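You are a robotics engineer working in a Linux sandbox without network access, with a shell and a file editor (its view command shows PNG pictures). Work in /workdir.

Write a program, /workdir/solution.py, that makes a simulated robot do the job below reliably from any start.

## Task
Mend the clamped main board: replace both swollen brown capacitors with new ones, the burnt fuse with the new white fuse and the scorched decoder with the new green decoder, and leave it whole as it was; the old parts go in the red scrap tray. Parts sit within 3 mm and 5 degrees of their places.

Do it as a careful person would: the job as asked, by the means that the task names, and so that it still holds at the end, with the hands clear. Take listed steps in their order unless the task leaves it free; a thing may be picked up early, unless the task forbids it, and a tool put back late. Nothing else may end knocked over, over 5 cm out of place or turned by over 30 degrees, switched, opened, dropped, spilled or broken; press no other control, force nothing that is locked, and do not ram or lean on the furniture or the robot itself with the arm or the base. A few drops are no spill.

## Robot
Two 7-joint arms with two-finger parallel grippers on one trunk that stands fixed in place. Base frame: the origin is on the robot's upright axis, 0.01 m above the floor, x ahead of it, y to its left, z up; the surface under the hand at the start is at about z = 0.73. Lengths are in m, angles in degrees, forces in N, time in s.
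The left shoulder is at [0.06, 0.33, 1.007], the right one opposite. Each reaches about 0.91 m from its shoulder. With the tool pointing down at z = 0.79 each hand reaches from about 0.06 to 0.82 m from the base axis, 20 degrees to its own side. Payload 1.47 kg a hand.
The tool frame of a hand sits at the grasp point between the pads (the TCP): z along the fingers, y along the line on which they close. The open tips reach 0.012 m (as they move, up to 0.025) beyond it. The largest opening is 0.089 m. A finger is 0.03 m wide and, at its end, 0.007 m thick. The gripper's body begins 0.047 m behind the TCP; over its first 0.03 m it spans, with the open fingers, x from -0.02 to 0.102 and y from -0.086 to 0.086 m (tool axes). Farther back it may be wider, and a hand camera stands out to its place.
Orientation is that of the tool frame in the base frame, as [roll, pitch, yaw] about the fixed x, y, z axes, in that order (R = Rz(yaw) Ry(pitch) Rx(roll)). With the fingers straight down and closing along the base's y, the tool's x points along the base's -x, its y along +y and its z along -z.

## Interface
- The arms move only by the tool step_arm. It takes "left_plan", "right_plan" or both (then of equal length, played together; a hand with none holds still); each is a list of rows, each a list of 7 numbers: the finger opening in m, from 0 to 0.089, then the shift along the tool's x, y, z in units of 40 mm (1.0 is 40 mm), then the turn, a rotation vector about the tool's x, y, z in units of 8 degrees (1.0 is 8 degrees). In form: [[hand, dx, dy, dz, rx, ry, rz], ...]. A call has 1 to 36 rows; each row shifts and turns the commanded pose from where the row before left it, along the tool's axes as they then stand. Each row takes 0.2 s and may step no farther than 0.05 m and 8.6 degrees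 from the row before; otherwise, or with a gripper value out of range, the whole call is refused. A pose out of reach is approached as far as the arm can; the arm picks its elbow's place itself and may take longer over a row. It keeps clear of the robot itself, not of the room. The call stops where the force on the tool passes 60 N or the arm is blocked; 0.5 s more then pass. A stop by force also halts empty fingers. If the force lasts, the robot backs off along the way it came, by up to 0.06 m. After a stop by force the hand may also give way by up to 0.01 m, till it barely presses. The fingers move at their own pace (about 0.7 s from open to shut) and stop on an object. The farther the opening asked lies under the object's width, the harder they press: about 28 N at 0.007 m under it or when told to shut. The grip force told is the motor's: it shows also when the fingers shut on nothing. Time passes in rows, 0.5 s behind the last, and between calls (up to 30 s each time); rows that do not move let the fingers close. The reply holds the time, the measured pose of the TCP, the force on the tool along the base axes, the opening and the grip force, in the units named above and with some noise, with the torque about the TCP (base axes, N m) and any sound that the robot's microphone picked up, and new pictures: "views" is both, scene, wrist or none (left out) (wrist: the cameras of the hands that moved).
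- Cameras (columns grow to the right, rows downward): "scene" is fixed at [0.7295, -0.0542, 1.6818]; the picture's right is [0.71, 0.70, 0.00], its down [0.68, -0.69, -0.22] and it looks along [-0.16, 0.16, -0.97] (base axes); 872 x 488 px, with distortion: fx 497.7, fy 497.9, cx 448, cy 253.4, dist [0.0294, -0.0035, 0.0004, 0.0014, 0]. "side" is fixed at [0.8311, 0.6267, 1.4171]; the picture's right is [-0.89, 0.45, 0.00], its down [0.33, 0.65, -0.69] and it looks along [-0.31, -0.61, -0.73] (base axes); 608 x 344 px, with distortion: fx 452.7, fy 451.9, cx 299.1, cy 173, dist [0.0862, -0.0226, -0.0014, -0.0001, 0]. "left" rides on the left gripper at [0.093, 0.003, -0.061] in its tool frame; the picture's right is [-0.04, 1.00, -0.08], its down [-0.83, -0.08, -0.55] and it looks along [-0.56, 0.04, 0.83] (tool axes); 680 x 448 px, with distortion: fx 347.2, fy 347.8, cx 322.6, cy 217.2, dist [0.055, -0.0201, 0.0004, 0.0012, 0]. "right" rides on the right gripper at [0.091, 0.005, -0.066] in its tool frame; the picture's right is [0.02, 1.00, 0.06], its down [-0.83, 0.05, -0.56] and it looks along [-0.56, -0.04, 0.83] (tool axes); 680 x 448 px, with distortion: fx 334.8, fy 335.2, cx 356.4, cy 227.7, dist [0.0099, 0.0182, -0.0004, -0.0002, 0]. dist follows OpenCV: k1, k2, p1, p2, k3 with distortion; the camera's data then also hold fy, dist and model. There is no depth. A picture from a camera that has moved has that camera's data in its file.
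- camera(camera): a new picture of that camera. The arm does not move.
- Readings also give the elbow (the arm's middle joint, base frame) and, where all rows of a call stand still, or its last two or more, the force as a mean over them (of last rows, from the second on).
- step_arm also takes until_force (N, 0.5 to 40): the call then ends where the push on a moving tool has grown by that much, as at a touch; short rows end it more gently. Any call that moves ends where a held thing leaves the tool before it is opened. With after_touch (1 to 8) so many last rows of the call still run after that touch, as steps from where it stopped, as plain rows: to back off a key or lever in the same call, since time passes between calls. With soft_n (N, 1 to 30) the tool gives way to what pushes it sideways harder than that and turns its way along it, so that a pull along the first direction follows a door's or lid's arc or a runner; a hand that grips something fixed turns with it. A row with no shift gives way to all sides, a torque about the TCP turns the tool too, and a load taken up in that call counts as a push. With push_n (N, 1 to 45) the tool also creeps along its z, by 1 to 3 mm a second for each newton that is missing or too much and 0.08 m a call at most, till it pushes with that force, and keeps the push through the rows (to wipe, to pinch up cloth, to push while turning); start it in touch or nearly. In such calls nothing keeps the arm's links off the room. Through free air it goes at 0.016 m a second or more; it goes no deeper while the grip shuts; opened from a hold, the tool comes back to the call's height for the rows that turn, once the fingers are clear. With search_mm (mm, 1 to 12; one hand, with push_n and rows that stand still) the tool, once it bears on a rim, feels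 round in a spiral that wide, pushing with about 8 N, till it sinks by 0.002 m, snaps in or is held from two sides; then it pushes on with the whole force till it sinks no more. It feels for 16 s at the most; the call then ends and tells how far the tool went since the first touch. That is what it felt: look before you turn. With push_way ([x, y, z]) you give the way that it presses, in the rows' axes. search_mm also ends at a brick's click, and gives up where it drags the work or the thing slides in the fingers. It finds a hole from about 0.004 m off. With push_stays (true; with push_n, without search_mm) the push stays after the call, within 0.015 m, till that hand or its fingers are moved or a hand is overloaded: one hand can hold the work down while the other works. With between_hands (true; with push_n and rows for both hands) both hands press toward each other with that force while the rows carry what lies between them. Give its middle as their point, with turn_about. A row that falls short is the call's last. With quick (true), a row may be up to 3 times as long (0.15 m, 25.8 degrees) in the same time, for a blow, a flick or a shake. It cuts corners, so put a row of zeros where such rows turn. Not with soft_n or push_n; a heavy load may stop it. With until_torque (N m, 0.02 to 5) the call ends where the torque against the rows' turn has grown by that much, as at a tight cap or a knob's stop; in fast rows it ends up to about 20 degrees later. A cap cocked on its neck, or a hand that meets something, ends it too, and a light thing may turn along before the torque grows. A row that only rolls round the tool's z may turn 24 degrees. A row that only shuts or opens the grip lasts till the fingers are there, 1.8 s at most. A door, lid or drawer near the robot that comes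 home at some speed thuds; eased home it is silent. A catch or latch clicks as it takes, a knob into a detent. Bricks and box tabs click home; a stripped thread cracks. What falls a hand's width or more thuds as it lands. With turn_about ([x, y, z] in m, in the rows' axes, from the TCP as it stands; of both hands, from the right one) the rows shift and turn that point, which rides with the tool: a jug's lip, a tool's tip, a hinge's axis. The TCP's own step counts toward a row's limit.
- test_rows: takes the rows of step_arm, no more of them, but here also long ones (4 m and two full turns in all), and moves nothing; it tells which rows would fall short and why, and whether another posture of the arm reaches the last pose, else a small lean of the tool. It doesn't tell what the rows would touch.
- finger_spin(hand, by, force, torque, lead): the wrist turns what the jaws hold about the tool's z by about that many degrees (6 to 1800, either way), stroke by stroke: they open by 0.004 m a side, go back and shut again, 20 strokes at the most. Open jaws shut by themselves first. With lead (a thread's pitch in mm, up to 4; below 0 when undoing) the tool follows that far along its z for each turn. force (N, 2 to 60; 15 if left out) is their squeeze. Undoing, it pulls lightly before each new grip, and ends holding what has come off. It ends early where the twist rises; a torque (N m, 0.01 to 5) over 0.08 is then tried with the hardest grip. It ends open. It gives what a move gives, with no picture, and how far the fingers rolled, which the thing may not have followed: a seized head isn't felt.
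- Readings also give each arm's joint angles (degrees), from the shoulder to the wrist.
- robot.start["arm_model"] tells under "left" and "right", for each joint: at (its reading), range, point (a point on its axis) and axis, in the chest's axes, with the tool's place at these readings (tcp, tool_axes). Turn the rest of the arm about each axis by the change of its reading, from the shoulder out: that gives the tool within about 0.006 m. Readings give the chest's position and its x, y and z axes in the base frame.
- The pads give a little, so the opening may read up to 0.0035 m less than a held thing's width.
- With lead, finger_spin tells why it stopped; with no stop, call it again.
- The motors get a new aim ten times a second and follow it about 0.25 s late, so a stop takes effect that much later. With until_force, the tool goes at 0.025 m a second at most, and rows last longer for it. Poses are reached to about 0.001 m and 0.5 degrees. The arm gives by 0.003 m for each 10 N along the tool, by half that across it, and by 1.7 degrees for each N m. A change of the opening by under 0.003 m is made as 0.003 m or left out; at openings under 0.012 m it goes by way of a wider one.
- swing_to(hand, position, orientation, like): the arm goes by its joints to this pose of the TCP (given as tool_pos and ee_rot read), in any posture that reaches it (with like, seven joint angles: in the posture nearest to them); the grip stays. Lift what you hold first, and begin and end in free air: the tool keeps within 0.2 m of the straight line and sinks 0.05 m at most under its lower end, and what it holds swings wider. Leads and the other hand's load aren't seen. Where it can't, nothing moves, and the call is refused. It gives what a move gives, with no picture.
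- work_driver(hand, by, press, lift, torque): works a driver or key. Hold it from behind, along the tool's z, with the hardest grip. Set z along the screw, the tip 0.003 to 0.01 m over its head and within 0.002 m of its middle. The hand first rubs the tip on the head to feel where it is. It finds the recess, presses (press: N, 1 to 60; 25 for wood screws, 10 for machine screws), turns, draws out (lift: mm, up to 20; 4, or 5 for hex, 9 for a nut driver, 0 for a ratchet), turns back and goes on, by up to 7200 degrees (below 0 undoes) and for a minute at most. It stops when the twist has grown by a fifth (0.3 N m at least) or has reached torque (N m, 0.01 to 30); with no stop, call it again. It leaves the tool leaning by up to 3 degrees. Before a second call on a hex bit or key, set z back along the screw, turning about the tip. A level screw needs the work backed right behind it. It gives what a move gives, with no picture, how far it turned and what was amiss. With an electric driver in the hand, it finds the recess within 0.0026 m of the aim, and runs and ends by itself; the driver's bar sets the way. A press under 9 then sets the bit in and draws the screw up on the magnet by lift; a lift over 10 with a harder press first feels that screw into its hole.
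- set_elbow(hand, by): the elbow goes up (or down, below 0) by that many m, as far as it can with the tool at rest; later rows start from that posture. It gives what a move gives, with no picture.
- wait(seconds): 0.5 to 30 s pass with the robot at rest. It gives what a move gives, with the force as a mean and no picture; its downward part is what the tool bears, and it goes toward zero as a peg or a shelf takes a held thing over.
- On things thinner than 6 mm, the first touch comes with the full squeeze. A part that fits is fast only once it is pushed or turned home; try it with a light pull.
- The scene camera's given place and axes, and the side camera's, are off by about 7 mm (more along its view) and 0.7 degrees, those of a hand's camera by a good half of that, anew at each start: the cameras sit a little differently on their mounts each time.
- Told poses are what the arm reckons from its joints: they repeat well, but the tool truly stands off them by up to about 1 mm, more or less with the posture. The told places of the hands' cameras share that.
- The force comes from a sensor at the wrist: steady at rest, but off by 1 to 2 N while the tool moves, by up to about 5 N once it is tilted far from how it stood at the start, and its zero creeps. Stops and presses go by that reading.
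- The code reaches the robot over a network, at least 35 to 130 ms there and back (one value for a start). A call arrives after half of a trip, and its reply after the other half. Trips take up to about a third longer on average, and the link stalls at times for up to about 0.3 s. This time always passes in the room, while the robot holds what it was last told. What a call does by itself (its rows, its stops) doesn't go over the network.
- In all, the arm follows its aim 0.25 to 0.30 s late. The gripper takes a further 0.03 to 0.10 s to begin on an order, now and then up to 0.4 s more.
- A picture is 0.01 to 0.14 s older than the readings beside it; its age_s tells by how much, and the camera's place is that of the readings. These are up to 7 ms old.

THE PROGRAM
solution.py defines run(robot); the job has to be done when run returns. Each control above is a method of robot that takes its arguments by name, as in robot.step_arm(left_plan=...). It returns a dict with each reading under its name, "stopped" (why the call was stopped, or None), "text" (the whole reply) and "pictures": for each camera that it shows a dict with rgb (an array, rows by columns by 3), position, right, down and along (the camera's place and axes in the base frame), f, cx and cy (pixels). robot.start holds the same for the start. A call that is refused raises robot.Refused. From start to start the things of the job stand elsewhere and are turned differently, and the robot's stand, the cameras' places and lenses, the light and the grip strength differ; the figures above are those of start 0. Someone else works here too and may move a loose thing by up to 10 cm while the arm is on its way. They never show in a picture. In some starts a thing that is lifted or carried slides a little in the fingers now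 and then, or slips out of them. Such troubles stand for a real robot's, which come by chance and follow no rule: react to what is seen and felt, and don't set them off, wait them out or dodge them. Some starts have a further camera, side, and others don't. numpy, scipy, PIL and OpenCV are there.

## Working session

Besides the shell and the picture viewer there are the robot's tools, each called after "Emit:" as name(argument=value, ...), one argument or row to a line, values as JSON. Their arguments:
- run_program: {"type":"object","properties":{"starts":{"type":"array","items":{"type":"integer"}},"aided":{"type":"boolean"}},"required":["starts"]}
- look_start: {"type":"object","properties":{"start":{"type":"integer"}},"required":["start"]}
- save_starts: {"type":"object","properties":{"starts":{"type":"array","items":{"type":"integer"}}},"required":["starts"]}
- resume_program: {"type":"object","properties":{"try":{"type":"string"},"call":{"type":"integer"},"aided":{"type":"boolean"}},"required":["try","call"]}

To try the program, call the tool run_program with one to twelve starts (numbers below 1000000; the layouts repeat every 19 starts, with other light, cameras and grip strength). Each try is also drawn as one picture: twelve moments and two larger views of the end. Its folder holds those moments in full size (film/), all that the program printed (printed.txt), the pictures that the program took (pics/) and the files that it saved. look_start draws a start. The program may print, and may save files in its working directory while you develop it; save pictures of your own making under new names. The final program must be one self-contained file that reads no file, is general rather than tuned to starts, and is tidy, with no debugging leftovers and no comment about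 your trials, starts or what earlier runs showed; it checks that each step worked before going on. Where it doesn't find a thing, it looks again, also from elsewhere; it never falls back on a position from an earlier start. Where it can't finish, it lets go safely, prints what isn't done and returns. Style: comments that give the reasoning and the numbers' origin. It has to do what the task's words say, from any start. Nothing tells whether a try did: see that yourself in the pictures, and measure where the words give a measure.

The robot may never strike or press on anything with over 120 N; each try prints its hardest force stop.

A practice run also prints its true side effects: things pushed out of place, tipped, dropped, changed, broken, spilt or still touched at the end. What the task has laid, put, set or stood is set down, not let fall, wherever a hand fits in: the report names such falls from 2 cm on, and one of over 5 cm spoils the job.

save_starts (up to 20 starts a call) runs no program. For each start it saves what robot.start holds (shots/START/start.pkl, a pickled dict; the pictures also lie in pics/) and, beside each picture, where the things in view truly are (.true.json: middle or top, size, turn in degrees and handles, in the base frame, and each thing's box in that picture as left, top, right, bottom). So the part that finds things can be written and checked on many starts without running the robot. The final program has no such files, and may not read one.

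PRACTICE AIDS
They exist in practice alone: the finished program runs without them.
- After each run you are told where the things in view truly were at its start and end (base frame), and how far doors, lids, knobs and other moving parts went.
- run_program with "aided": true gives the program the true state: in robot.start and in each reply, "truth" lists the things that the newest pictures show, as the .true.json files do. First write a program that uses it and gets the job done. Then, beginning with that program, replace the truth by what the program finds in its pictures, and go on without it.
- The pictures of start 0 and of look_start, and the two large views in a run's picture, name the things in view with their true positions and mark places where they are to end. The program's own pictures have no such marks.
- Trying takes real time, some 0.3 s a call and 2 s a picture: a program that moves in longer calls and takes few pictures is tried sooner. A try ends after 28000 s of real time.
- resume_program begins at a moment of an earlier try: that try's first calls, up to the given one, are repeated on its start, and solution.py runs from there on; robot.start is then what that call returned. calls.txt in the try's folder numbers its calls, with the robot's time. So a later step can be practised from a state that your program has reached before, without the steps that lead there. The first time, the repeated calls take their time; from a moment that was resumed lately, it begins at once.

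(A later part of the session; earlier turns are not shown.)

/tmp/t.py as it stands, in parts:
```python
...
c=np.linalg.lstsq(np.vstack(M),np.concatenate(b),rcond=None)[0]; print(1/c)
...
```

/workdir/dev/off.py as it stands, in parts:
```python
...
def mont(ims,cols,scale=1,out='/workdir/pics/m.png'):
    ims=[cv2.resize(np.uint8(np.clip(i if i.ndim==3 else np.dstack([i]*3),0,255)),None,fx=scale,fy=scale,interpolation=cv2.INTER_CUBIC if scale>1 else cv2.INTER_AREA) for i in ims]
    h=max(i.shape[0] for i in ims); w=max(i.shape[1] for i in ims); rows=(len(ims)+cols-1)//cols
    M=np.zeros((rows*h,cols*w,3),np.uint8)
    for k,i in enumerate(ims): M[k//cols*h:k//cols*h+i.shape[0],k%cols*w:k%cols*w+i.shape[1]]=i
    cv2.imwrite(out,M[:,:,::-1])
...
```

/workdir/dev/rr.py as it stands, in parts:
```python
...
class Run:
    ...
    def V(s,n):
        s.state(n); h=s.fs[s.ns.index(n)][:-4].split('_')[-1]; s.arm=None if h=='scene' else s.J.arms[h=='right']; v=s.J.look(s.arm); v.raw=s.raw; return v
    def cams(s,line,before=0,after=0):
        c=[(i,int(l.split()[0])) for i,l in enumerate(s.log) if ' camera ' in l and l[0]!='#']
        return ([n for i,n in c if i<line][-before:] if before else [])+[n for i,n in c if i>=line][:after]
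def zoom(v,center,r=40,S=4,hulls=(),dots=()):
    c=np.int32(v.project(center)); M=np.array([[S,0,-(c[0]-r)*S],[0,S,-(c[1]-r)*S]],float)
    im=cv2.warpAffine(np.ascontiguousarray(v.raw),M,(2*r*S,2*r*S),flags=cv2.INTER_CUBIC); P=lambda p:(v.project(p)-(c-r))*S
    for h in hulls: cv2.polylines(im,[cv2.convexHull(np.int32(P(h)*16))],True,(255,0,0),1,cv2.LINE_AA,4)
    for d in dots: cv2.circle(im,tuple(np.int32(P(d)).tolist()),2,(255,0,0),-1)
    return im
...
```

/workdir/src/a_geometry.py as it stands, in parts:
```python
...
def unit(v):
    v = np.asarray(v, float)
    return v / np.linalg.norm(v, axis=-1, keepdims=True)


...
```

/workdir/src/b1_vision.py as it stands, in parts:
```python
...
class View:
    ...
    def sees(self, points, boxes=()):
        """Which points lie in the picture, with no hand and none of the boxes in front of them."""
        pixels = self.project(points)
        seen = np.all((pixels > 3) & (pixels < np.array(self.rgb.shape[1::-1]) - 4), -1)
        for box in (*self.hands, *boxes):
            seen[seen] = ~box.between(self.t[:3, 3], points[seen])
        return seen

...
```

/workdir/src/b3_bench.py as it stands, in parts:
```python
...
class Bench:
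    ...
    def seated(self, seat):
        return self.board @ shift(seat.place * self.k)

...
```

View /workdir/pics/m.png

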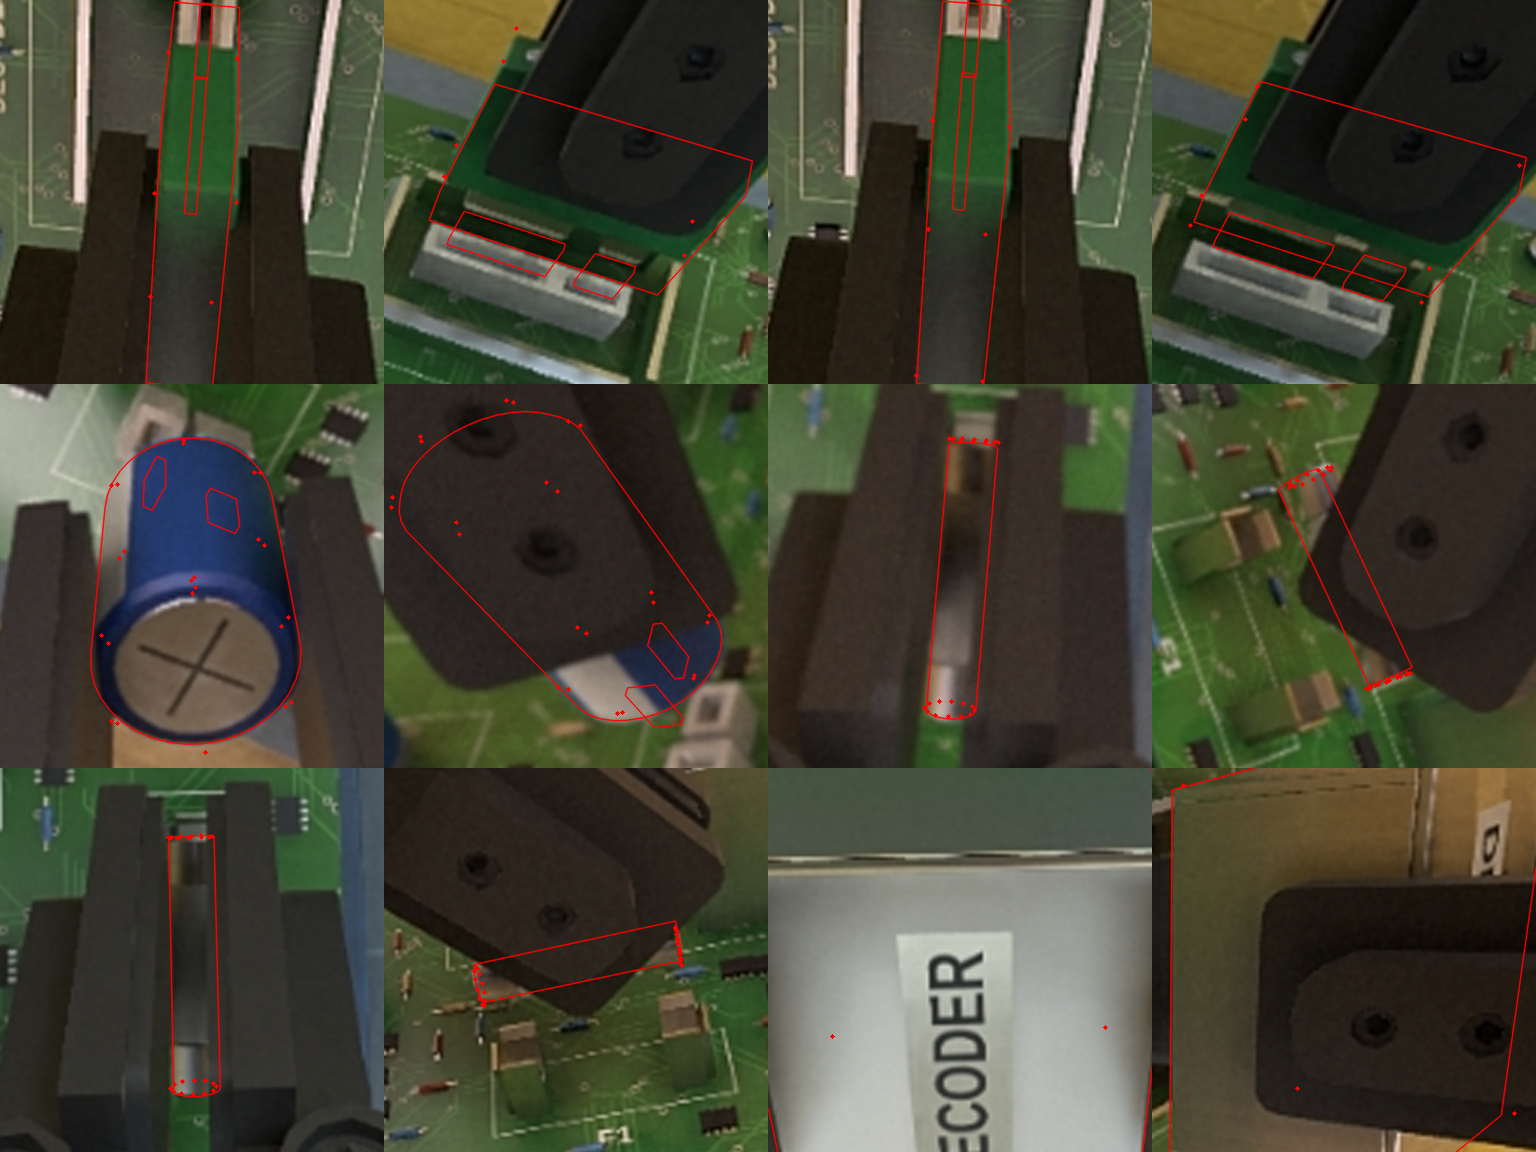

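```bash
cd /workdir/dev && cat > j5.py <<'E'
from rr import *
ims=[]
for name in('014_start2','014_start5','014_start8','016_start10','016_start11'):
    r=Run(name); L=[i for i,l in enumerate(r.log) if '>> scrap' in l]; n=r.cams(L[-1],0,1)[0]; v=r.V(n); ims.append(zoom(v,r.B.tray[:3,3],75,2))
    f=sorted(glob.glob(r.R+'film/*'))
    best=None
    for m in r.cams(L[-1],0,40)[1:]:
        v=r.V(m); c=r.B.tray[:3,3]
        if v.sees(c[None]+[[0,.03,0],[0,-.03,0],[.03,0,0],[-.03,0,0]]).all():
            s=unit(v.t[:3,3]-c)[2]
            if best is None or s>best[0]: best=s,zoom(v,c,75,2)
    ims.append(best[1] if best else ims[-1]*0)
    v=r.V(r.cams(L[-1],2)[0]); ims.append(zoom(v,r.B.seated(r.B.decoder)[:3,3],75,2))
mont(ims[0::3]+ims[1::3]+ims[2::3],5)
E
python j5.py
```

```text
(no output)
```

View /workdir/pics/m.png

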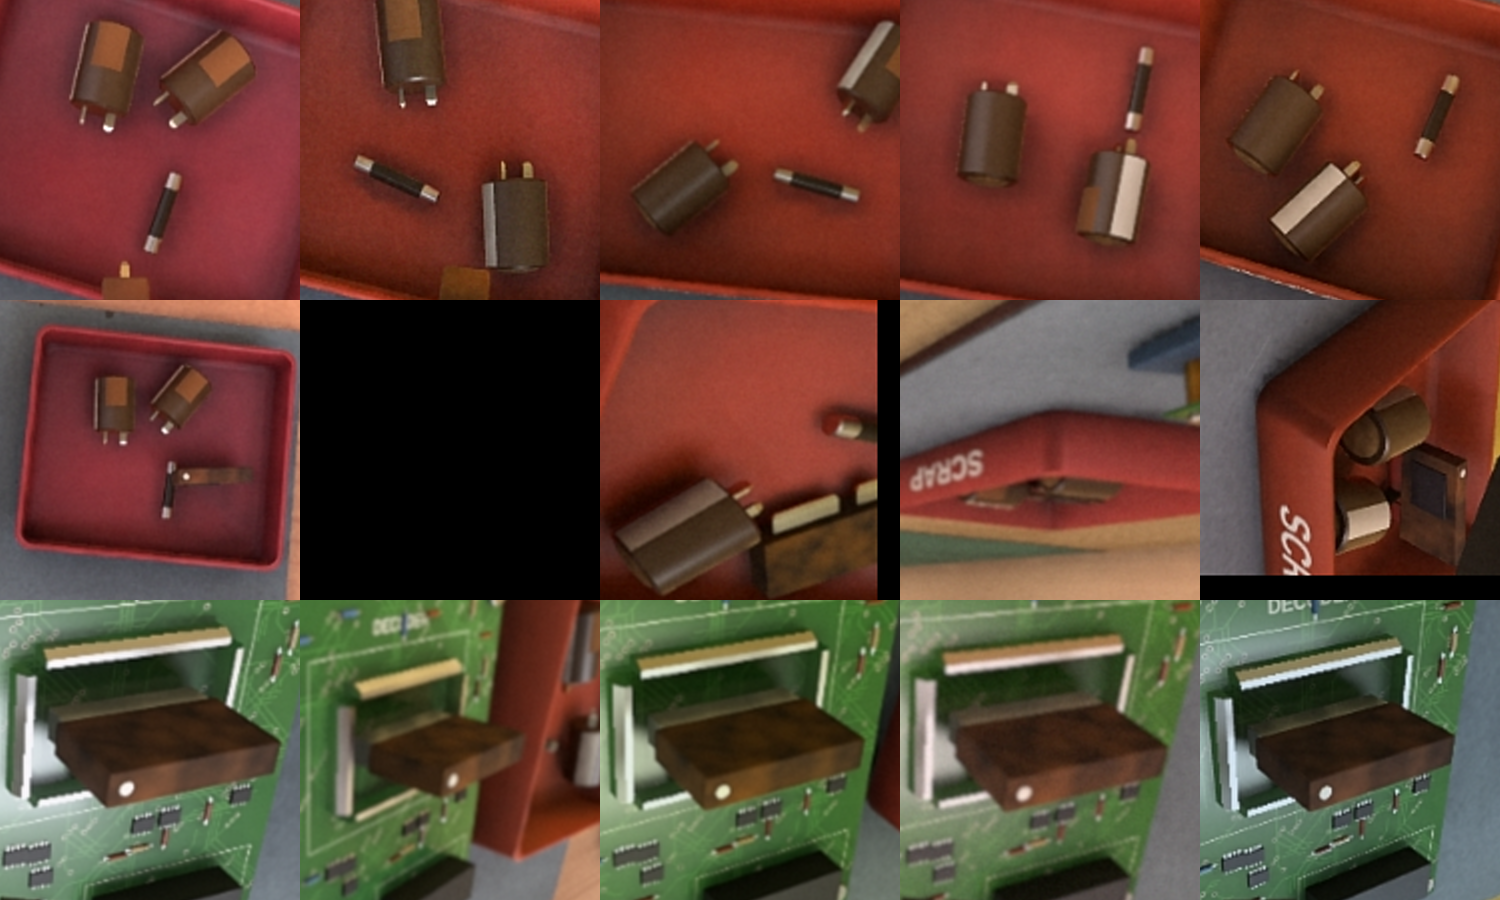

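```bash
cd /workdir && ls && wc src/*.py && cat src/a_geometry.py src/b1_vision.py
```

```text
build.sh
dev
dump.py
lg
pics
runs
sec
shots
solution.py
src
start0
  168   862  6010 src/a_geometry.py
  311  2197 16080 src/b1_vision.py
  236  1886 13086 src/b2_parts.py
  109   810  6223 src/b3_bench.py
  219  1405 11312 src/c_arm.py
  747  4938 40874 src/d_job.py
 1790 12098 93585 total
import itertools
from contextlib import suppress
from functools import lru_cache

import cv2
import numpy as np
from scipy import ndimage
from scipy.spatial.transform import Rotation

MM = 0.001
X, Y, Z = np.eye(3)


class Failed(Exception):
    """A step did not work; the message says which."""


# ---------------------------------------------------------------- geometry
# A pose is a 4 x 4 matrix. Angles are in degrees.

def unit(v):
    v = np.asarray(v, float)
    return v / np.linalg.norm(v, axis=-1, keepdims=True)


def pose(rotation=np.eye(3), place=(0, 0, 0)):
    t = np.eye(4)
    t[:3, :3], t[:3, 3] = rotation[:3, :3], place
    return t


def shift(by):
    return pose(place=by)


def turn(axis, angle):
    """The rotation about a unit axis, by Rodrigues' formula."""
    x, y, z = axis
    cross = np.array([[0, -z, y], [z, 0, -x], [-y, x, 0]])
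    a = np.radians(angle)
    return pose(np.eye(3) + np.sin(a) * cross + (1 - np.cos(a)) * cross @ cross)


def nudge(six):
    """The pose for a shift in mm and a rotation vector in degrees."""
    return pose(Rotation.from_rotvec(six[3:6], degrees=True).as_matrix(), np.asarray(six[:3]) * MM)


def inverse(t):
    return pose(t[:3, :3].T, -t[:3, :3].T @ t[:3, 3])


def apply(t, points):
    return np.asarray(points, float) @ t[:3, :3].T + t[:3, 3]


def frame(z, y, place=(0, 0, 0)):
    """The pose with this z axis whose y axis is as near to y as it can be."""
    z = unit(z)
    x = unit(np.cross(y, z))
    return pose(np.column_stack([x, np.cross(z, x), z]), place)


def turn_between(a, b):
    """The rotation vector that takes pose a to pose b, in a's axes."""
    return Rotation.from_matrix(a[:3, :3].T @ b[:3, :3]).as_rotvec(degrees=True)


def blend(a, b, share):
    turned = a @ nudge(np.r_[0, 0, 0, turn_between(a, b) * share])
    return pose(turned, a[:3, 3] + (b[:3, 3] - a[:3, 3]) * share)


def heading(v):
    return np.degrees(np.arctan2(v[1], v[0]))


def apart(a, b):
    """The distance and the angle between two poses."""
    return np.linalg.norm(a[:3, 3] - b[:3, 3]), np.linalg.norm(turn_between(a, b))


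def moved(t, six):
    """A pose shifted and turned on the spot, along and about the axes of its parent frame."""
    return shift(t[:3, 3]) @ nudge(six) @ pose(t)


class Box:
    """A box from corner lo to corner hi in the frame t."""

    def __init__(self, t, lo, hi):
        lo, hi = np.minimum(lo, hi), np.maximum(lo, hi)
        self.t, self.half = t @ shift((lo + hi) / 2), (hi - lo) / 2

    def distance(self, points):
        """From each point to the surface; below 0 inside."""
        out = np.abs((points - self.t[:3, 3]) @ self.t[:3, :3]) - self.half
        return np.linalg.norm(np.maximum(out, 0), axis=-1) + np.minimum(out.max(-1), 0)

    def between(self, eye, points):
        """Whether the box cuts the line of sight from the eye to each point."""
        start, way = (eye - self.t[:3, 3]) @ self.t[:3, :3], (points - eye) @ self.t[:3, :3] + 1e-12
        a, b = (-self.half - start) / way, (self.half - start) / way
        return np.maximum(np.minimum(a, b).max(-1), 0.1) < np.minimum(np.maximum(a, b).min(-1), 1)

    def widened(self, by):
        return Box(self.t, -self.half - [by, by, 0], self.half + [by, by, 0])

    def corners(self):
        return apply(self.t, np.array(list(itertools.product((-1, 1), repeat=3))) * self.half)

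    def surface(self, step):
        axes = [np.linspace(-1, 1, int(np.ceil(2 * h / step)) + 1) for h in self.half]
        grid = np.stack(np.meshgrid(*axes), -1).reshape(-1, 3)
        return apply(self.t, grid[np.abs(grid).max(1) == 1] * self.half)


# ---------------------------------------------------------------- the hand

OPEN = 0.089
FINGER_HALF_WIDTH = 0.015


def tip(opening):
    """How far the finger tips stand beyond the TCP. The fingers swing on 54.8 mm links, which
    stand straight at 18 mm of opening; the ends of this arc are the data sheet's 12 and 25 mm."""
    return 0.0246 - 0.0548 + np.sqrt(0.0548 ** 2 - (opening / 2 - 0.009) ** 2)


def lowest_point(opening, tilt):
    """The middle of the finger tips, or if the hand is tilted, their lower corner."""
    return np.array([-FINGER_HALF_WIDTH * np.sign(tilt), 0, tip(opening)])


def hand_boxes(t, opening):
    """The gripper's outline in mm: first both finger ends and both fingers, then what is behind."""
    inner, end = opening / 2 / MM, tip(opening) / MM
    boxes = []
    for wide, near, far, back, front in ((15.3, 0, 7, 10, 0), (16, 0, 13.5, 41, 10), (15, 3, 24, 72, 41),
                                         (8, 20, 38, 72, 50), (8, 35, 52, 90, 60)):
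        boxes += [((-wide, s * (inner + near), end - back), (wide, s * (inner + far), end - front)) for s in (-1, 1)]
    boxes += [((-28, -55, -80), (28, 55, -47)), ((-40, -55, -170), (40, 55, -80)),      # body
              ((-62, -20, -123), (-30, 20, -80)), ((-55, -55, -300), (55, 55, -170)),   # plug, wrist
              ((68, -22, -104), (112, 22, -56)), ((30, -6, -130), (80, 6, -85))]        # camera, bracket
    return [Box(t, np.array(lo) * MM, np.array(hi) * MM) for lo, hi in boxes]


@lru_cache(None)
def hand_skin(opening):
    boxes = hand_boxes(pose(), opening)
    return np.vstack([box.surface(0.005 if i < 4 else 0.014) for i, box in enumerate(boxes)])


def hand_clear(t, opening, boxes, by=0.0):
    """Whether a hand at pose t keeps that far from all the boxes."""
    skin = apply(t, hand_skin(round(opening, 3)))
    return all(box.distance(skin).min() > by for box in boxes)


def pointing_down(yaw, tilt=0, roll=0):
    """Fingers down, the camera on the side that yaw names. Tilt swings the tips toward that side
    (the camera rises), roll swings them along the line on which they close."""
    return turn(Z, yaw) @ turn(X, 180) @ turn(Y, tilt) @ turn(X, roll)


def placed(attitude, tool_point, place):
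    """The pose with this attitude that brings a point of the tool to a place."""
    return pose(attitude, place - attitude[:3, :3] @ tool_point)


# ---------------------------------------------------------------- pictures

class View:
    """A picture with its camera. `hands` are the boxes of the hands, which may hide things in it."""

    def __init__(self, picture, hands=(), correction=np.zeros(6)):
        self.rgb = cv2.GaussianBlur(np.float32(picture["rgb"]), (0, 0), 0.6)
        self.lens = np.array([[picture["f"], 0, picture["cx"]], [0, picture.get("fy", picture["f"]), picture["cy"]],
                              [0, 0, 1]])
        self.dist = np.array(picture.get("dist", np.zeros(5)), float)
        self.t = frame(picture["along"], picture["down"], picture["position"]) @ nudge(correction)
        self.hands = hands

    def project(self, points):
        local = (points - self.t[:3, 3]) @ self.t[:3, :3]
        x, y = np.moveaxis(local[..., :2] / np.maximum(local[..., 2:], MM), -1, 0)
        k1, k2, p1, p2, k3 = self.dist
        r2 = np.minimum(x * x + y * y, 2)      # past the picture's corners the polynomial would fold back
        gain = 1 + r2 * (k1 + r2 * (k2 + r2 * k3)) + 2 * np.clip(p1 * y + p2 * x, -0.1, 0.1)
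        return np.stack([x * gain + p2 * r2, y * gain + p1 * r2], -1) * np.diag(self.lens)[:2] + self.lens[:2, 2]

    def colours(self, pixels):
        pixels = np.float32(pixels)
        flat = pixels.reshape(len(pixels), -1, 2)
        found = cv2.remap(self.rgb, flat, None, cv2.INTER_LINEAR, borderMode=cv2.BORDER_REPLICATE)
        return found.reshape(*pixels.shape[:-1], 3)

    def sees(self, points, boxes=()):
        """Which points lie in the picture, with no hand and none of the boxes in front of them."""
        pixels = self.project(points)
        seen = np.all((pixels > 3) & (pixels < np.array(self.rgb.shape[1::-1]) - 4), -1)
        for box in (*self.hands, *boxes):
            seen[seen] = ~box.between(self.t[:3, 3], points[seen])
        return seen

    def ground(self, points, boxes=()):
        """The colours on a grid that lies behind the hands and boxes, and which points are in sight."""
        free = np.ones(self.rgb.shape[:2], np.uint8)
        for box in (*self.hands, *boxes):
            if apply(inverse(self.t), box.corners())[:, 2].min() > 0.01:
                cv2.fillConvexPoly(free, cv2.convexHull(np.int32(self.project(box.corners()))), 0)
        pixels = np.float32(self.project(points))
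        return self.colours(pixels), cv2.remap(free, pixels, None, cv2.INTER_NEAREST) > 0


def grid(t, half_x, half_y, step):
    """Points on the xy plane of a pose: x grows with the column, y with the row."""
    x, y = np.meshgrid(*(np.arange(-round(half / step), round(half / step) + 1) * step for half in (half_x, half_y)))
    return apply(t, np.stack([x, y, 0 * x], -1))


# A tone maps colours to a number that is high on one kind of thing. Hues are taken as shares of the
# brightness, so shade hardly changes them; the 30 counts added calm the grain in dark places.

def ramp(value, low, high):
    return np.clip((value - low) / (high - low), 0, 1)


def excess(rgb, channel):
    """By how much one colour outweighs both others."""
    return (rgb[..., channel] - np.maximum(rgb[..., channel - 1], rgb[..., channel - 2])) / (rgb.sum(-1) + 30)


def green(rgb):
    return ramp(excess(rgb, 1), -0.03, 0.17)     # the slate mat has about 0, board and decoder 0.2


def blue(rgb):
    return ramp(excess(rgb, 2), 0.02, 0.2)       # the mat has up to 0.05, a capacitor 0.15 to 0.35


def red(rgb):
    """Red and pink, but not the orange of a wooden table, whose green lies midway."""
    r, g, b = np.moveaxis(rgb, -1, 0)
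    return ramp((r - g - np.maximum(g - b, 0)) / (r + g + b + 30), 0, 0.3)


def cool(rgb):
    """The slate mat against the wooden table."""
    return ramp((rgb[..., 2] - rgb[..., 0]) / (rgb.sum(-1) + 30), -0.14, -0.03)


def white(rgb):
    return np.log(rgb.min(-1) + 15)


def dark(rgb):
    return -np.log(rgb.mean(-1) + 20)


def resembles(rgb, sample):
    """Where the colour is that of most of the sample, be it in half shade."""
    if not len(sample):
        return np.zeros(rgb.shape[:-1], bool)
    ratio = np.log((rgb + 20) / (np.median(sample, 0) + 20))
    return (np.ptp(ratio, axis=-1) < 0.22) & (abs(ratio.mean(-1)) < 0.6)


def strip_mean(image, angle, length, width, along=0, across=0):
    """At each pixel, the mean over a turned rectangle that lies so far along and across from it."""
    size = int(np.hypot(length / 2 + abs(along), width / 2 + abs(across))) + 1
    x, y = np.moveaxis(grid(turn(Z, -angle), size, size, 1)[..., :2], -1, 0)
    kernel = ramp(length / 2 - abs(x - along), -0.5, 0.5) * ramp(width / 2 - abs(y - across), -0.5, 0.5)
    return cv2.filter2D(np.float32(image), -1, np.float32(kernel / kernel.sum()))


def patch_score(image, angle, length, width):
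    """How much a rectangle stands out from a rim around it that is a third of its width wide."""
    inside = strip_mean(image, angle, length, width)
    outer = length + width / 1.5, width + width / 1.5
    share = length * width / np.prod(outer)
    return inside - 0.8 * (strip_mean(image, angle, *outer) - share * inside) / (1 - share)


def ridge_score(image, angle, length, width):
    """How much both halves of a thin bar stand out from each of its sides and ends. A mere step in
    brightness or a longer line gets nothing."""
    halves = [strip_mean(image, angle, length / 2, width * 0.8, along=s * length / 4) for s in (-1, 1)]
    around = [strip_mean(image, angle, length / 2, width, along=a * length / 4, across=s * 1.3 * width)
              for a in (-1, 1) for s in (-1, 1)]
    around += [strip_mean(image, angle, 1.5 * width, width, along=s * (length / 2 + 1.3 * width)) for s in (-1, 1)]
    return (np.minimum(*halves) + np.mean(halves, 0)) / 2 - np.max(around, 0)


def best_rectangles(image, points, size, scorer=patch_score, allowed=True, count=1, angles=range(0, 180, 10)):
    """The best places and headings for a rectangle in a level map, as (score, pose)."""
    step = np.linalg.norm(points[0, 1, :2] - points[0, 0, :2])
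    scores = np.array([scorer(image, angle, *np.divide(size, step)) for angle in angles])
    best, found = scores.max(0) * allowed, []
    for _ in range(count):
        row, column = np.unravel_index(best.argmax(), best.shape)
        found.append((best[row, column], pose(turn(Z, angles[scores[:, row, column].argmax()]), points[row, column])))
        best[np.linalg.norm(points - points[row, column], axis=-1) < 0.7 * size[0]] = -1
    return found


# ---------------------------------------------------------------- fitting outlines

def block(lo, hi):
    """The corners of a box given in mm."""
    return Box(pose(), np.multiply(lo, MM), np.multiply(hi, MM)).corners()


def drum(radius, bottom, top):
    """Points on both rims of an upright cylinder given in mm."""
    angles = np.radians(np.arange(0, 360, 10))
    return np.array([[radius * np.cos(a), radius * np.sin(a), z] for z in (bottom, top) for a in angles]) * MM


def scaled(t, k):
    return t @ np.diag([k, k, k, 1])


class Outline:
    """The outline of a convex solid in one view; place(x) is its pose for the unknowns x. An edge is
    where the tone falls. To the share `any_step`, any change of colour counts instead: that is
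    sharper than a hue, and also serves for metal, which may be brighter or darker than its ground."""

    def __init__(self, view, solid, tone, place, any_step=0.0, behind=()):
        self.view, self.solid, self.tone, self.place = view, solid, tone, place
        self.any_step, self.behind = any_step, behind

    def pixels(self, x, points):
        return self.view.project(apply(self.place(x), points))

    def edges(self, x):
        """Points in sight on the outline, and beside each a point a little farther round it."""
        corners = self.pixels(x, self.solid)
        ring = cv2.convexHull(np.float32(corners), returnPoints=False)[:, 0]
        ring = np.r_[ring, ring[0]]
        run = np.r_[0, np.cumsum(np.linalg.norm(np.diff(self.solid[ring], axis=0), axis=1))]
        at = (np.arange(90) + 0.5) / 90 * run[-1]
        points, ahead = (np.column_stack([np.interp(at + lead, run, c) for c in self.solid[ring].T])
                         for lead in (0, 0.05 * MM))
        seen = self.view.sees(apply(self.place(x), points), self.behind)
        return points[seen], ahead[seen]

    def trace(self, x, reach):
        """Search up to `reach` pixels across the outline for the steepest outward fall of the tone.
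        Gives the function from the unknowns to the misses in pixels, and a weight for each."""
        points, ahead = self.edges(x)
        if not len(points):
            return lambda x: np.zeros(0), np.zeros(0)
        pixels = self.pixels(x, points)
        along = unit(self.pixels(x, ahead) - pixels)
        out = along[:, ::-1] * [1, -1]
        steps = np.arange(-reach - 4, reach + 4.1, 0.25)
        lines = pixels[:, None] + steps[:, None] * out[:, None]
        rgb = sum(self.view.colours(lines + side * along[:, None]) for side in (-1, 0, 1)) / 3
        sigma = 4 * max(0.9, reach / 8)
        tone, colour = (ndimage.gaussian_filter1d(values, sigma, 1, order=1) * 2.5 * sigma   # a sharp step's height
                        for values in (self.tone(rgb), rgb / (np.linalg.norm(rgb.mean(1), axis=1) + 25)[:, None, None]))
        fall = self.any_step * np.linalg.norm(colour, axis=2) - (1 - self.any_step) * tone
        best = (fall * ramp(abs(steps), reach + 1, reach) * (1 - 0.3 * (steps / reach) ** 2)).argmax(1)
        rows = np.arange(len(best))
        found, weights = lines[rows, best], ramp(fall[rows, best], 0.04, 0.15)
        return lambda x: ((self.pixels(x, points) - found) * out).sum(1), weights


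def fit(outlines, spread, reaches=(12, 6, 3, 2)):
    """The unknowns, each expected within its spread of 0, that lay the outlines on the pictures'
    edges. Also gives the support: the share of the outlines that then has an edge within 2 pixels,
    taken for the direction in which that is worst, so two matching long sides don't hide a slip."""
    spread = np.array(spread, float)
    x = np.zeros(len(spread))
    for reach in reaches:
        traces, weights = zip(*(outline.trace(x, reach) for outline in outlines))
        weights = np.concatenate(weights)
        miss, *nudged = (np.concatenate([trace(x + d) for trace in traces]) for d in (0, *np.diag(spread / 100)))
        slopes, step = (np.array(nudged) - miss) * 100, np.zeros(len(x))
        for tolerance in np.geomspace(2 * reach, max(reach / 4, 1.2), 6):       # stray edges count less and less
            trust = weights / (1 + ((miss + step @ slopes) / tolerance) ** 2) ** 2 / max(1.5, reach / 2) ** 2
            step = -np.linalg.solve(slopes * trust @ slopes.T + np.eye(len(x)), slopes * trust @ miss + x / spread)
        x = x + step * spread
    good = (weights > 0) & (abs(miss + step @ slopes) < 2)
    borne_out, in_all = (slopes * share @ slopes.T + 4 * np.eye(len(x)) for share in (good, 1))
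    return x, min(np.linalg.eigvals(np.linalg.solve(in_all, borne_out)).real.min(), good.sum() / 30)


class Finger(Outline):
    """The edges of a hand's own finger that stand against the background in its camera: the pad's
    tip, the pad's far edge, the back's near edge and the near corner. Figures are in mm."""

    def __init__(self, view, opening, side, place):
        super().__init__(view, None, dark, place)
        y, z = opening / 2 / MM + 0.2, tip(opening) / MM
        runs = (((-14.9, y, z - 32), (-14.9, y, z - 5), 12), ((-10, y, z - 0.45), (10, y, z - 0.45), 10),
                ((15.1, y + 3, z - 0.9), (15.1, y + 6, z - 0.9), 4), ((15.9, y + 6.8, z - 5), (15.9, y + 6.8, z - 14), 6))
        mirror = np.array([1, side, 1]) * MM
        self.points = np.vstack([np.linspace(a, b, n) for a, b, n in runs]) * mirror
        self.ahead = self.points + 0.01 * side * np.vstack([[np.subtract(b, a)] * n for a, b, n in runs]) * mirror

    def edges(self, x):
        return self.points, self.ahead


# ---------------------------------------------------------------- printed surfaces

def detail(rgb, seen):
    """The fine detail of a map, with the same contrast in glare as in shade."""
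    image = cv2.GaussianBlur(rgb.mean(-1), (0, 0), 0.8)
    seen = cv2.erode(np.float32(seen), np.ones((5, 5)))

    def around(values, sigma):
        return cv2.GaussianBlur(values * seen, (0, 0), sigma) / (cv2.GaussianBlur(seen, (0, 0), sigma) + 1e-3)

    fine = image - around(image, 3)
    return np.clip(fine / np.sqrt(around(fine ** 2, 8) + 4), -2.5, 2.5) * seen


class Print:
    """What is printed on a flat surface, as the first pictures showed it, to find it again by."""

    STEP = 0.4 * MM

    def __init__(self, sightings, half_x, half_y, behind=()):
        self.points = grid(pose(), half_x, half_y, self.STEP)
        images, seen = zip(*(self.map(view, apply(t, self.points), behind) for view, t in sightings))
        self.image = np.float32(np.sum(images, 0) / np.maximum(np.sum(seen, 0), 1))

    @staticmethod
    def map(view, points, behind):
        rgb, seen = view.ground(points, behind)
        return detail(rgb, seen), seen

    def search(self, view, t, distance, angles, behind=()):
        """The pose, within a distance of t and turned by one of the angles, at which it matches best."""
        radius = np.linalg.norm(self.points[0, 0])
        points = grid(t, distance + radius, distance + radius, self.STEP)
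        image = self.map(view, points, behind)[0]

        def match(image, angle, *_):
            turned = np.float32(grid(turn(Z, -angle), radius, radius, self.STEP) - self.points[0, 0]) / self.STEP
            return cv2.filter2D(image, -1, cv2.remap(self.image, turned[..., 0], turned[..., 1], cv2.INTER_LINEAR),
                                borderType=cv2.BORDER_CONSTANT)

        return t @ best_rectangles(image, grid(pose(), *[distance + radius] * 2, self.STEP), (1, 1), match,
                                   angles=angles)[0][1]


class Patches:
    """A print in one view, matched square by square; it is fitted like an Outline. Squares count
    less the farther they are from the focus, so that the fit is best there."""

    def __init__(self, view, printed, place, focus=(0, 0, 0), behind=()):
        self.view, self.printed, self.place, self.focus, self.behind = view, printed, place, focus, behind

    def trace(self, x, reach):
        known, (half_x, half_y, _), step = self.printed.image, self.printed.points[-1, -1], Print.STEP
        half, margin = min(16, len(known) // 2 - 1), reach + 2
        image, seen = Print.map(self.view, grid(self.place(x), half_x + margin * step, half_y + margin * step, step),
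                                self.behind)
        points, found, weights = [], [], []
        for row, column in itertools.product(*(range(half, n - half, min(20, n // 10 + 1)) for n in known.shape)):
            square = known[row - half:row + half + 1, column - half:column + half + 1]
            window = np.s_[row - half:row + half + 2 * margin + 1, column - half:column + half + 2 * margin + 1]
            if seen[window].mean() < 0.8 or square.std() < 0.4:
                continue
            likeness = cv2.matchTemplate(image[window], square, cv2.TM_CCOEFF_NORMED)
            _, best, _, (u, v) = cv2.minMaxLoc(likeness[1:-1, 1:-1])
            peak = [at + 1 - margin + (a - c) / (2 * (a + c - 2 * b) - 1e-6)          # the top of a parabola
                    for at, (a, b, c) in ((u, likeness[v + 1, u:u + 3]), (v, likeness[v:v + 3, u + 1]))]
            point = self.printed.points[row, column]
            points.append(point)
            found.append(point + np.r_[np.clip(peak, -margin, margin), 0] * step)
            weights.append(2 * ramp(best, 0.45, 0.7) / (1 + (np.linalg.norm((point - self.focus)[:2]) / 0.04) ** 2))
        points = np.reshape(points, (-1, 3))
        pixels = self.view.project(apply(self.place(x), np.reshape(found, (-1, 3))))
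        return lambda x: (self.view.project(apply(self.place(x), points)) - pixels).ravel(), np.repeat(weights, 2)
```

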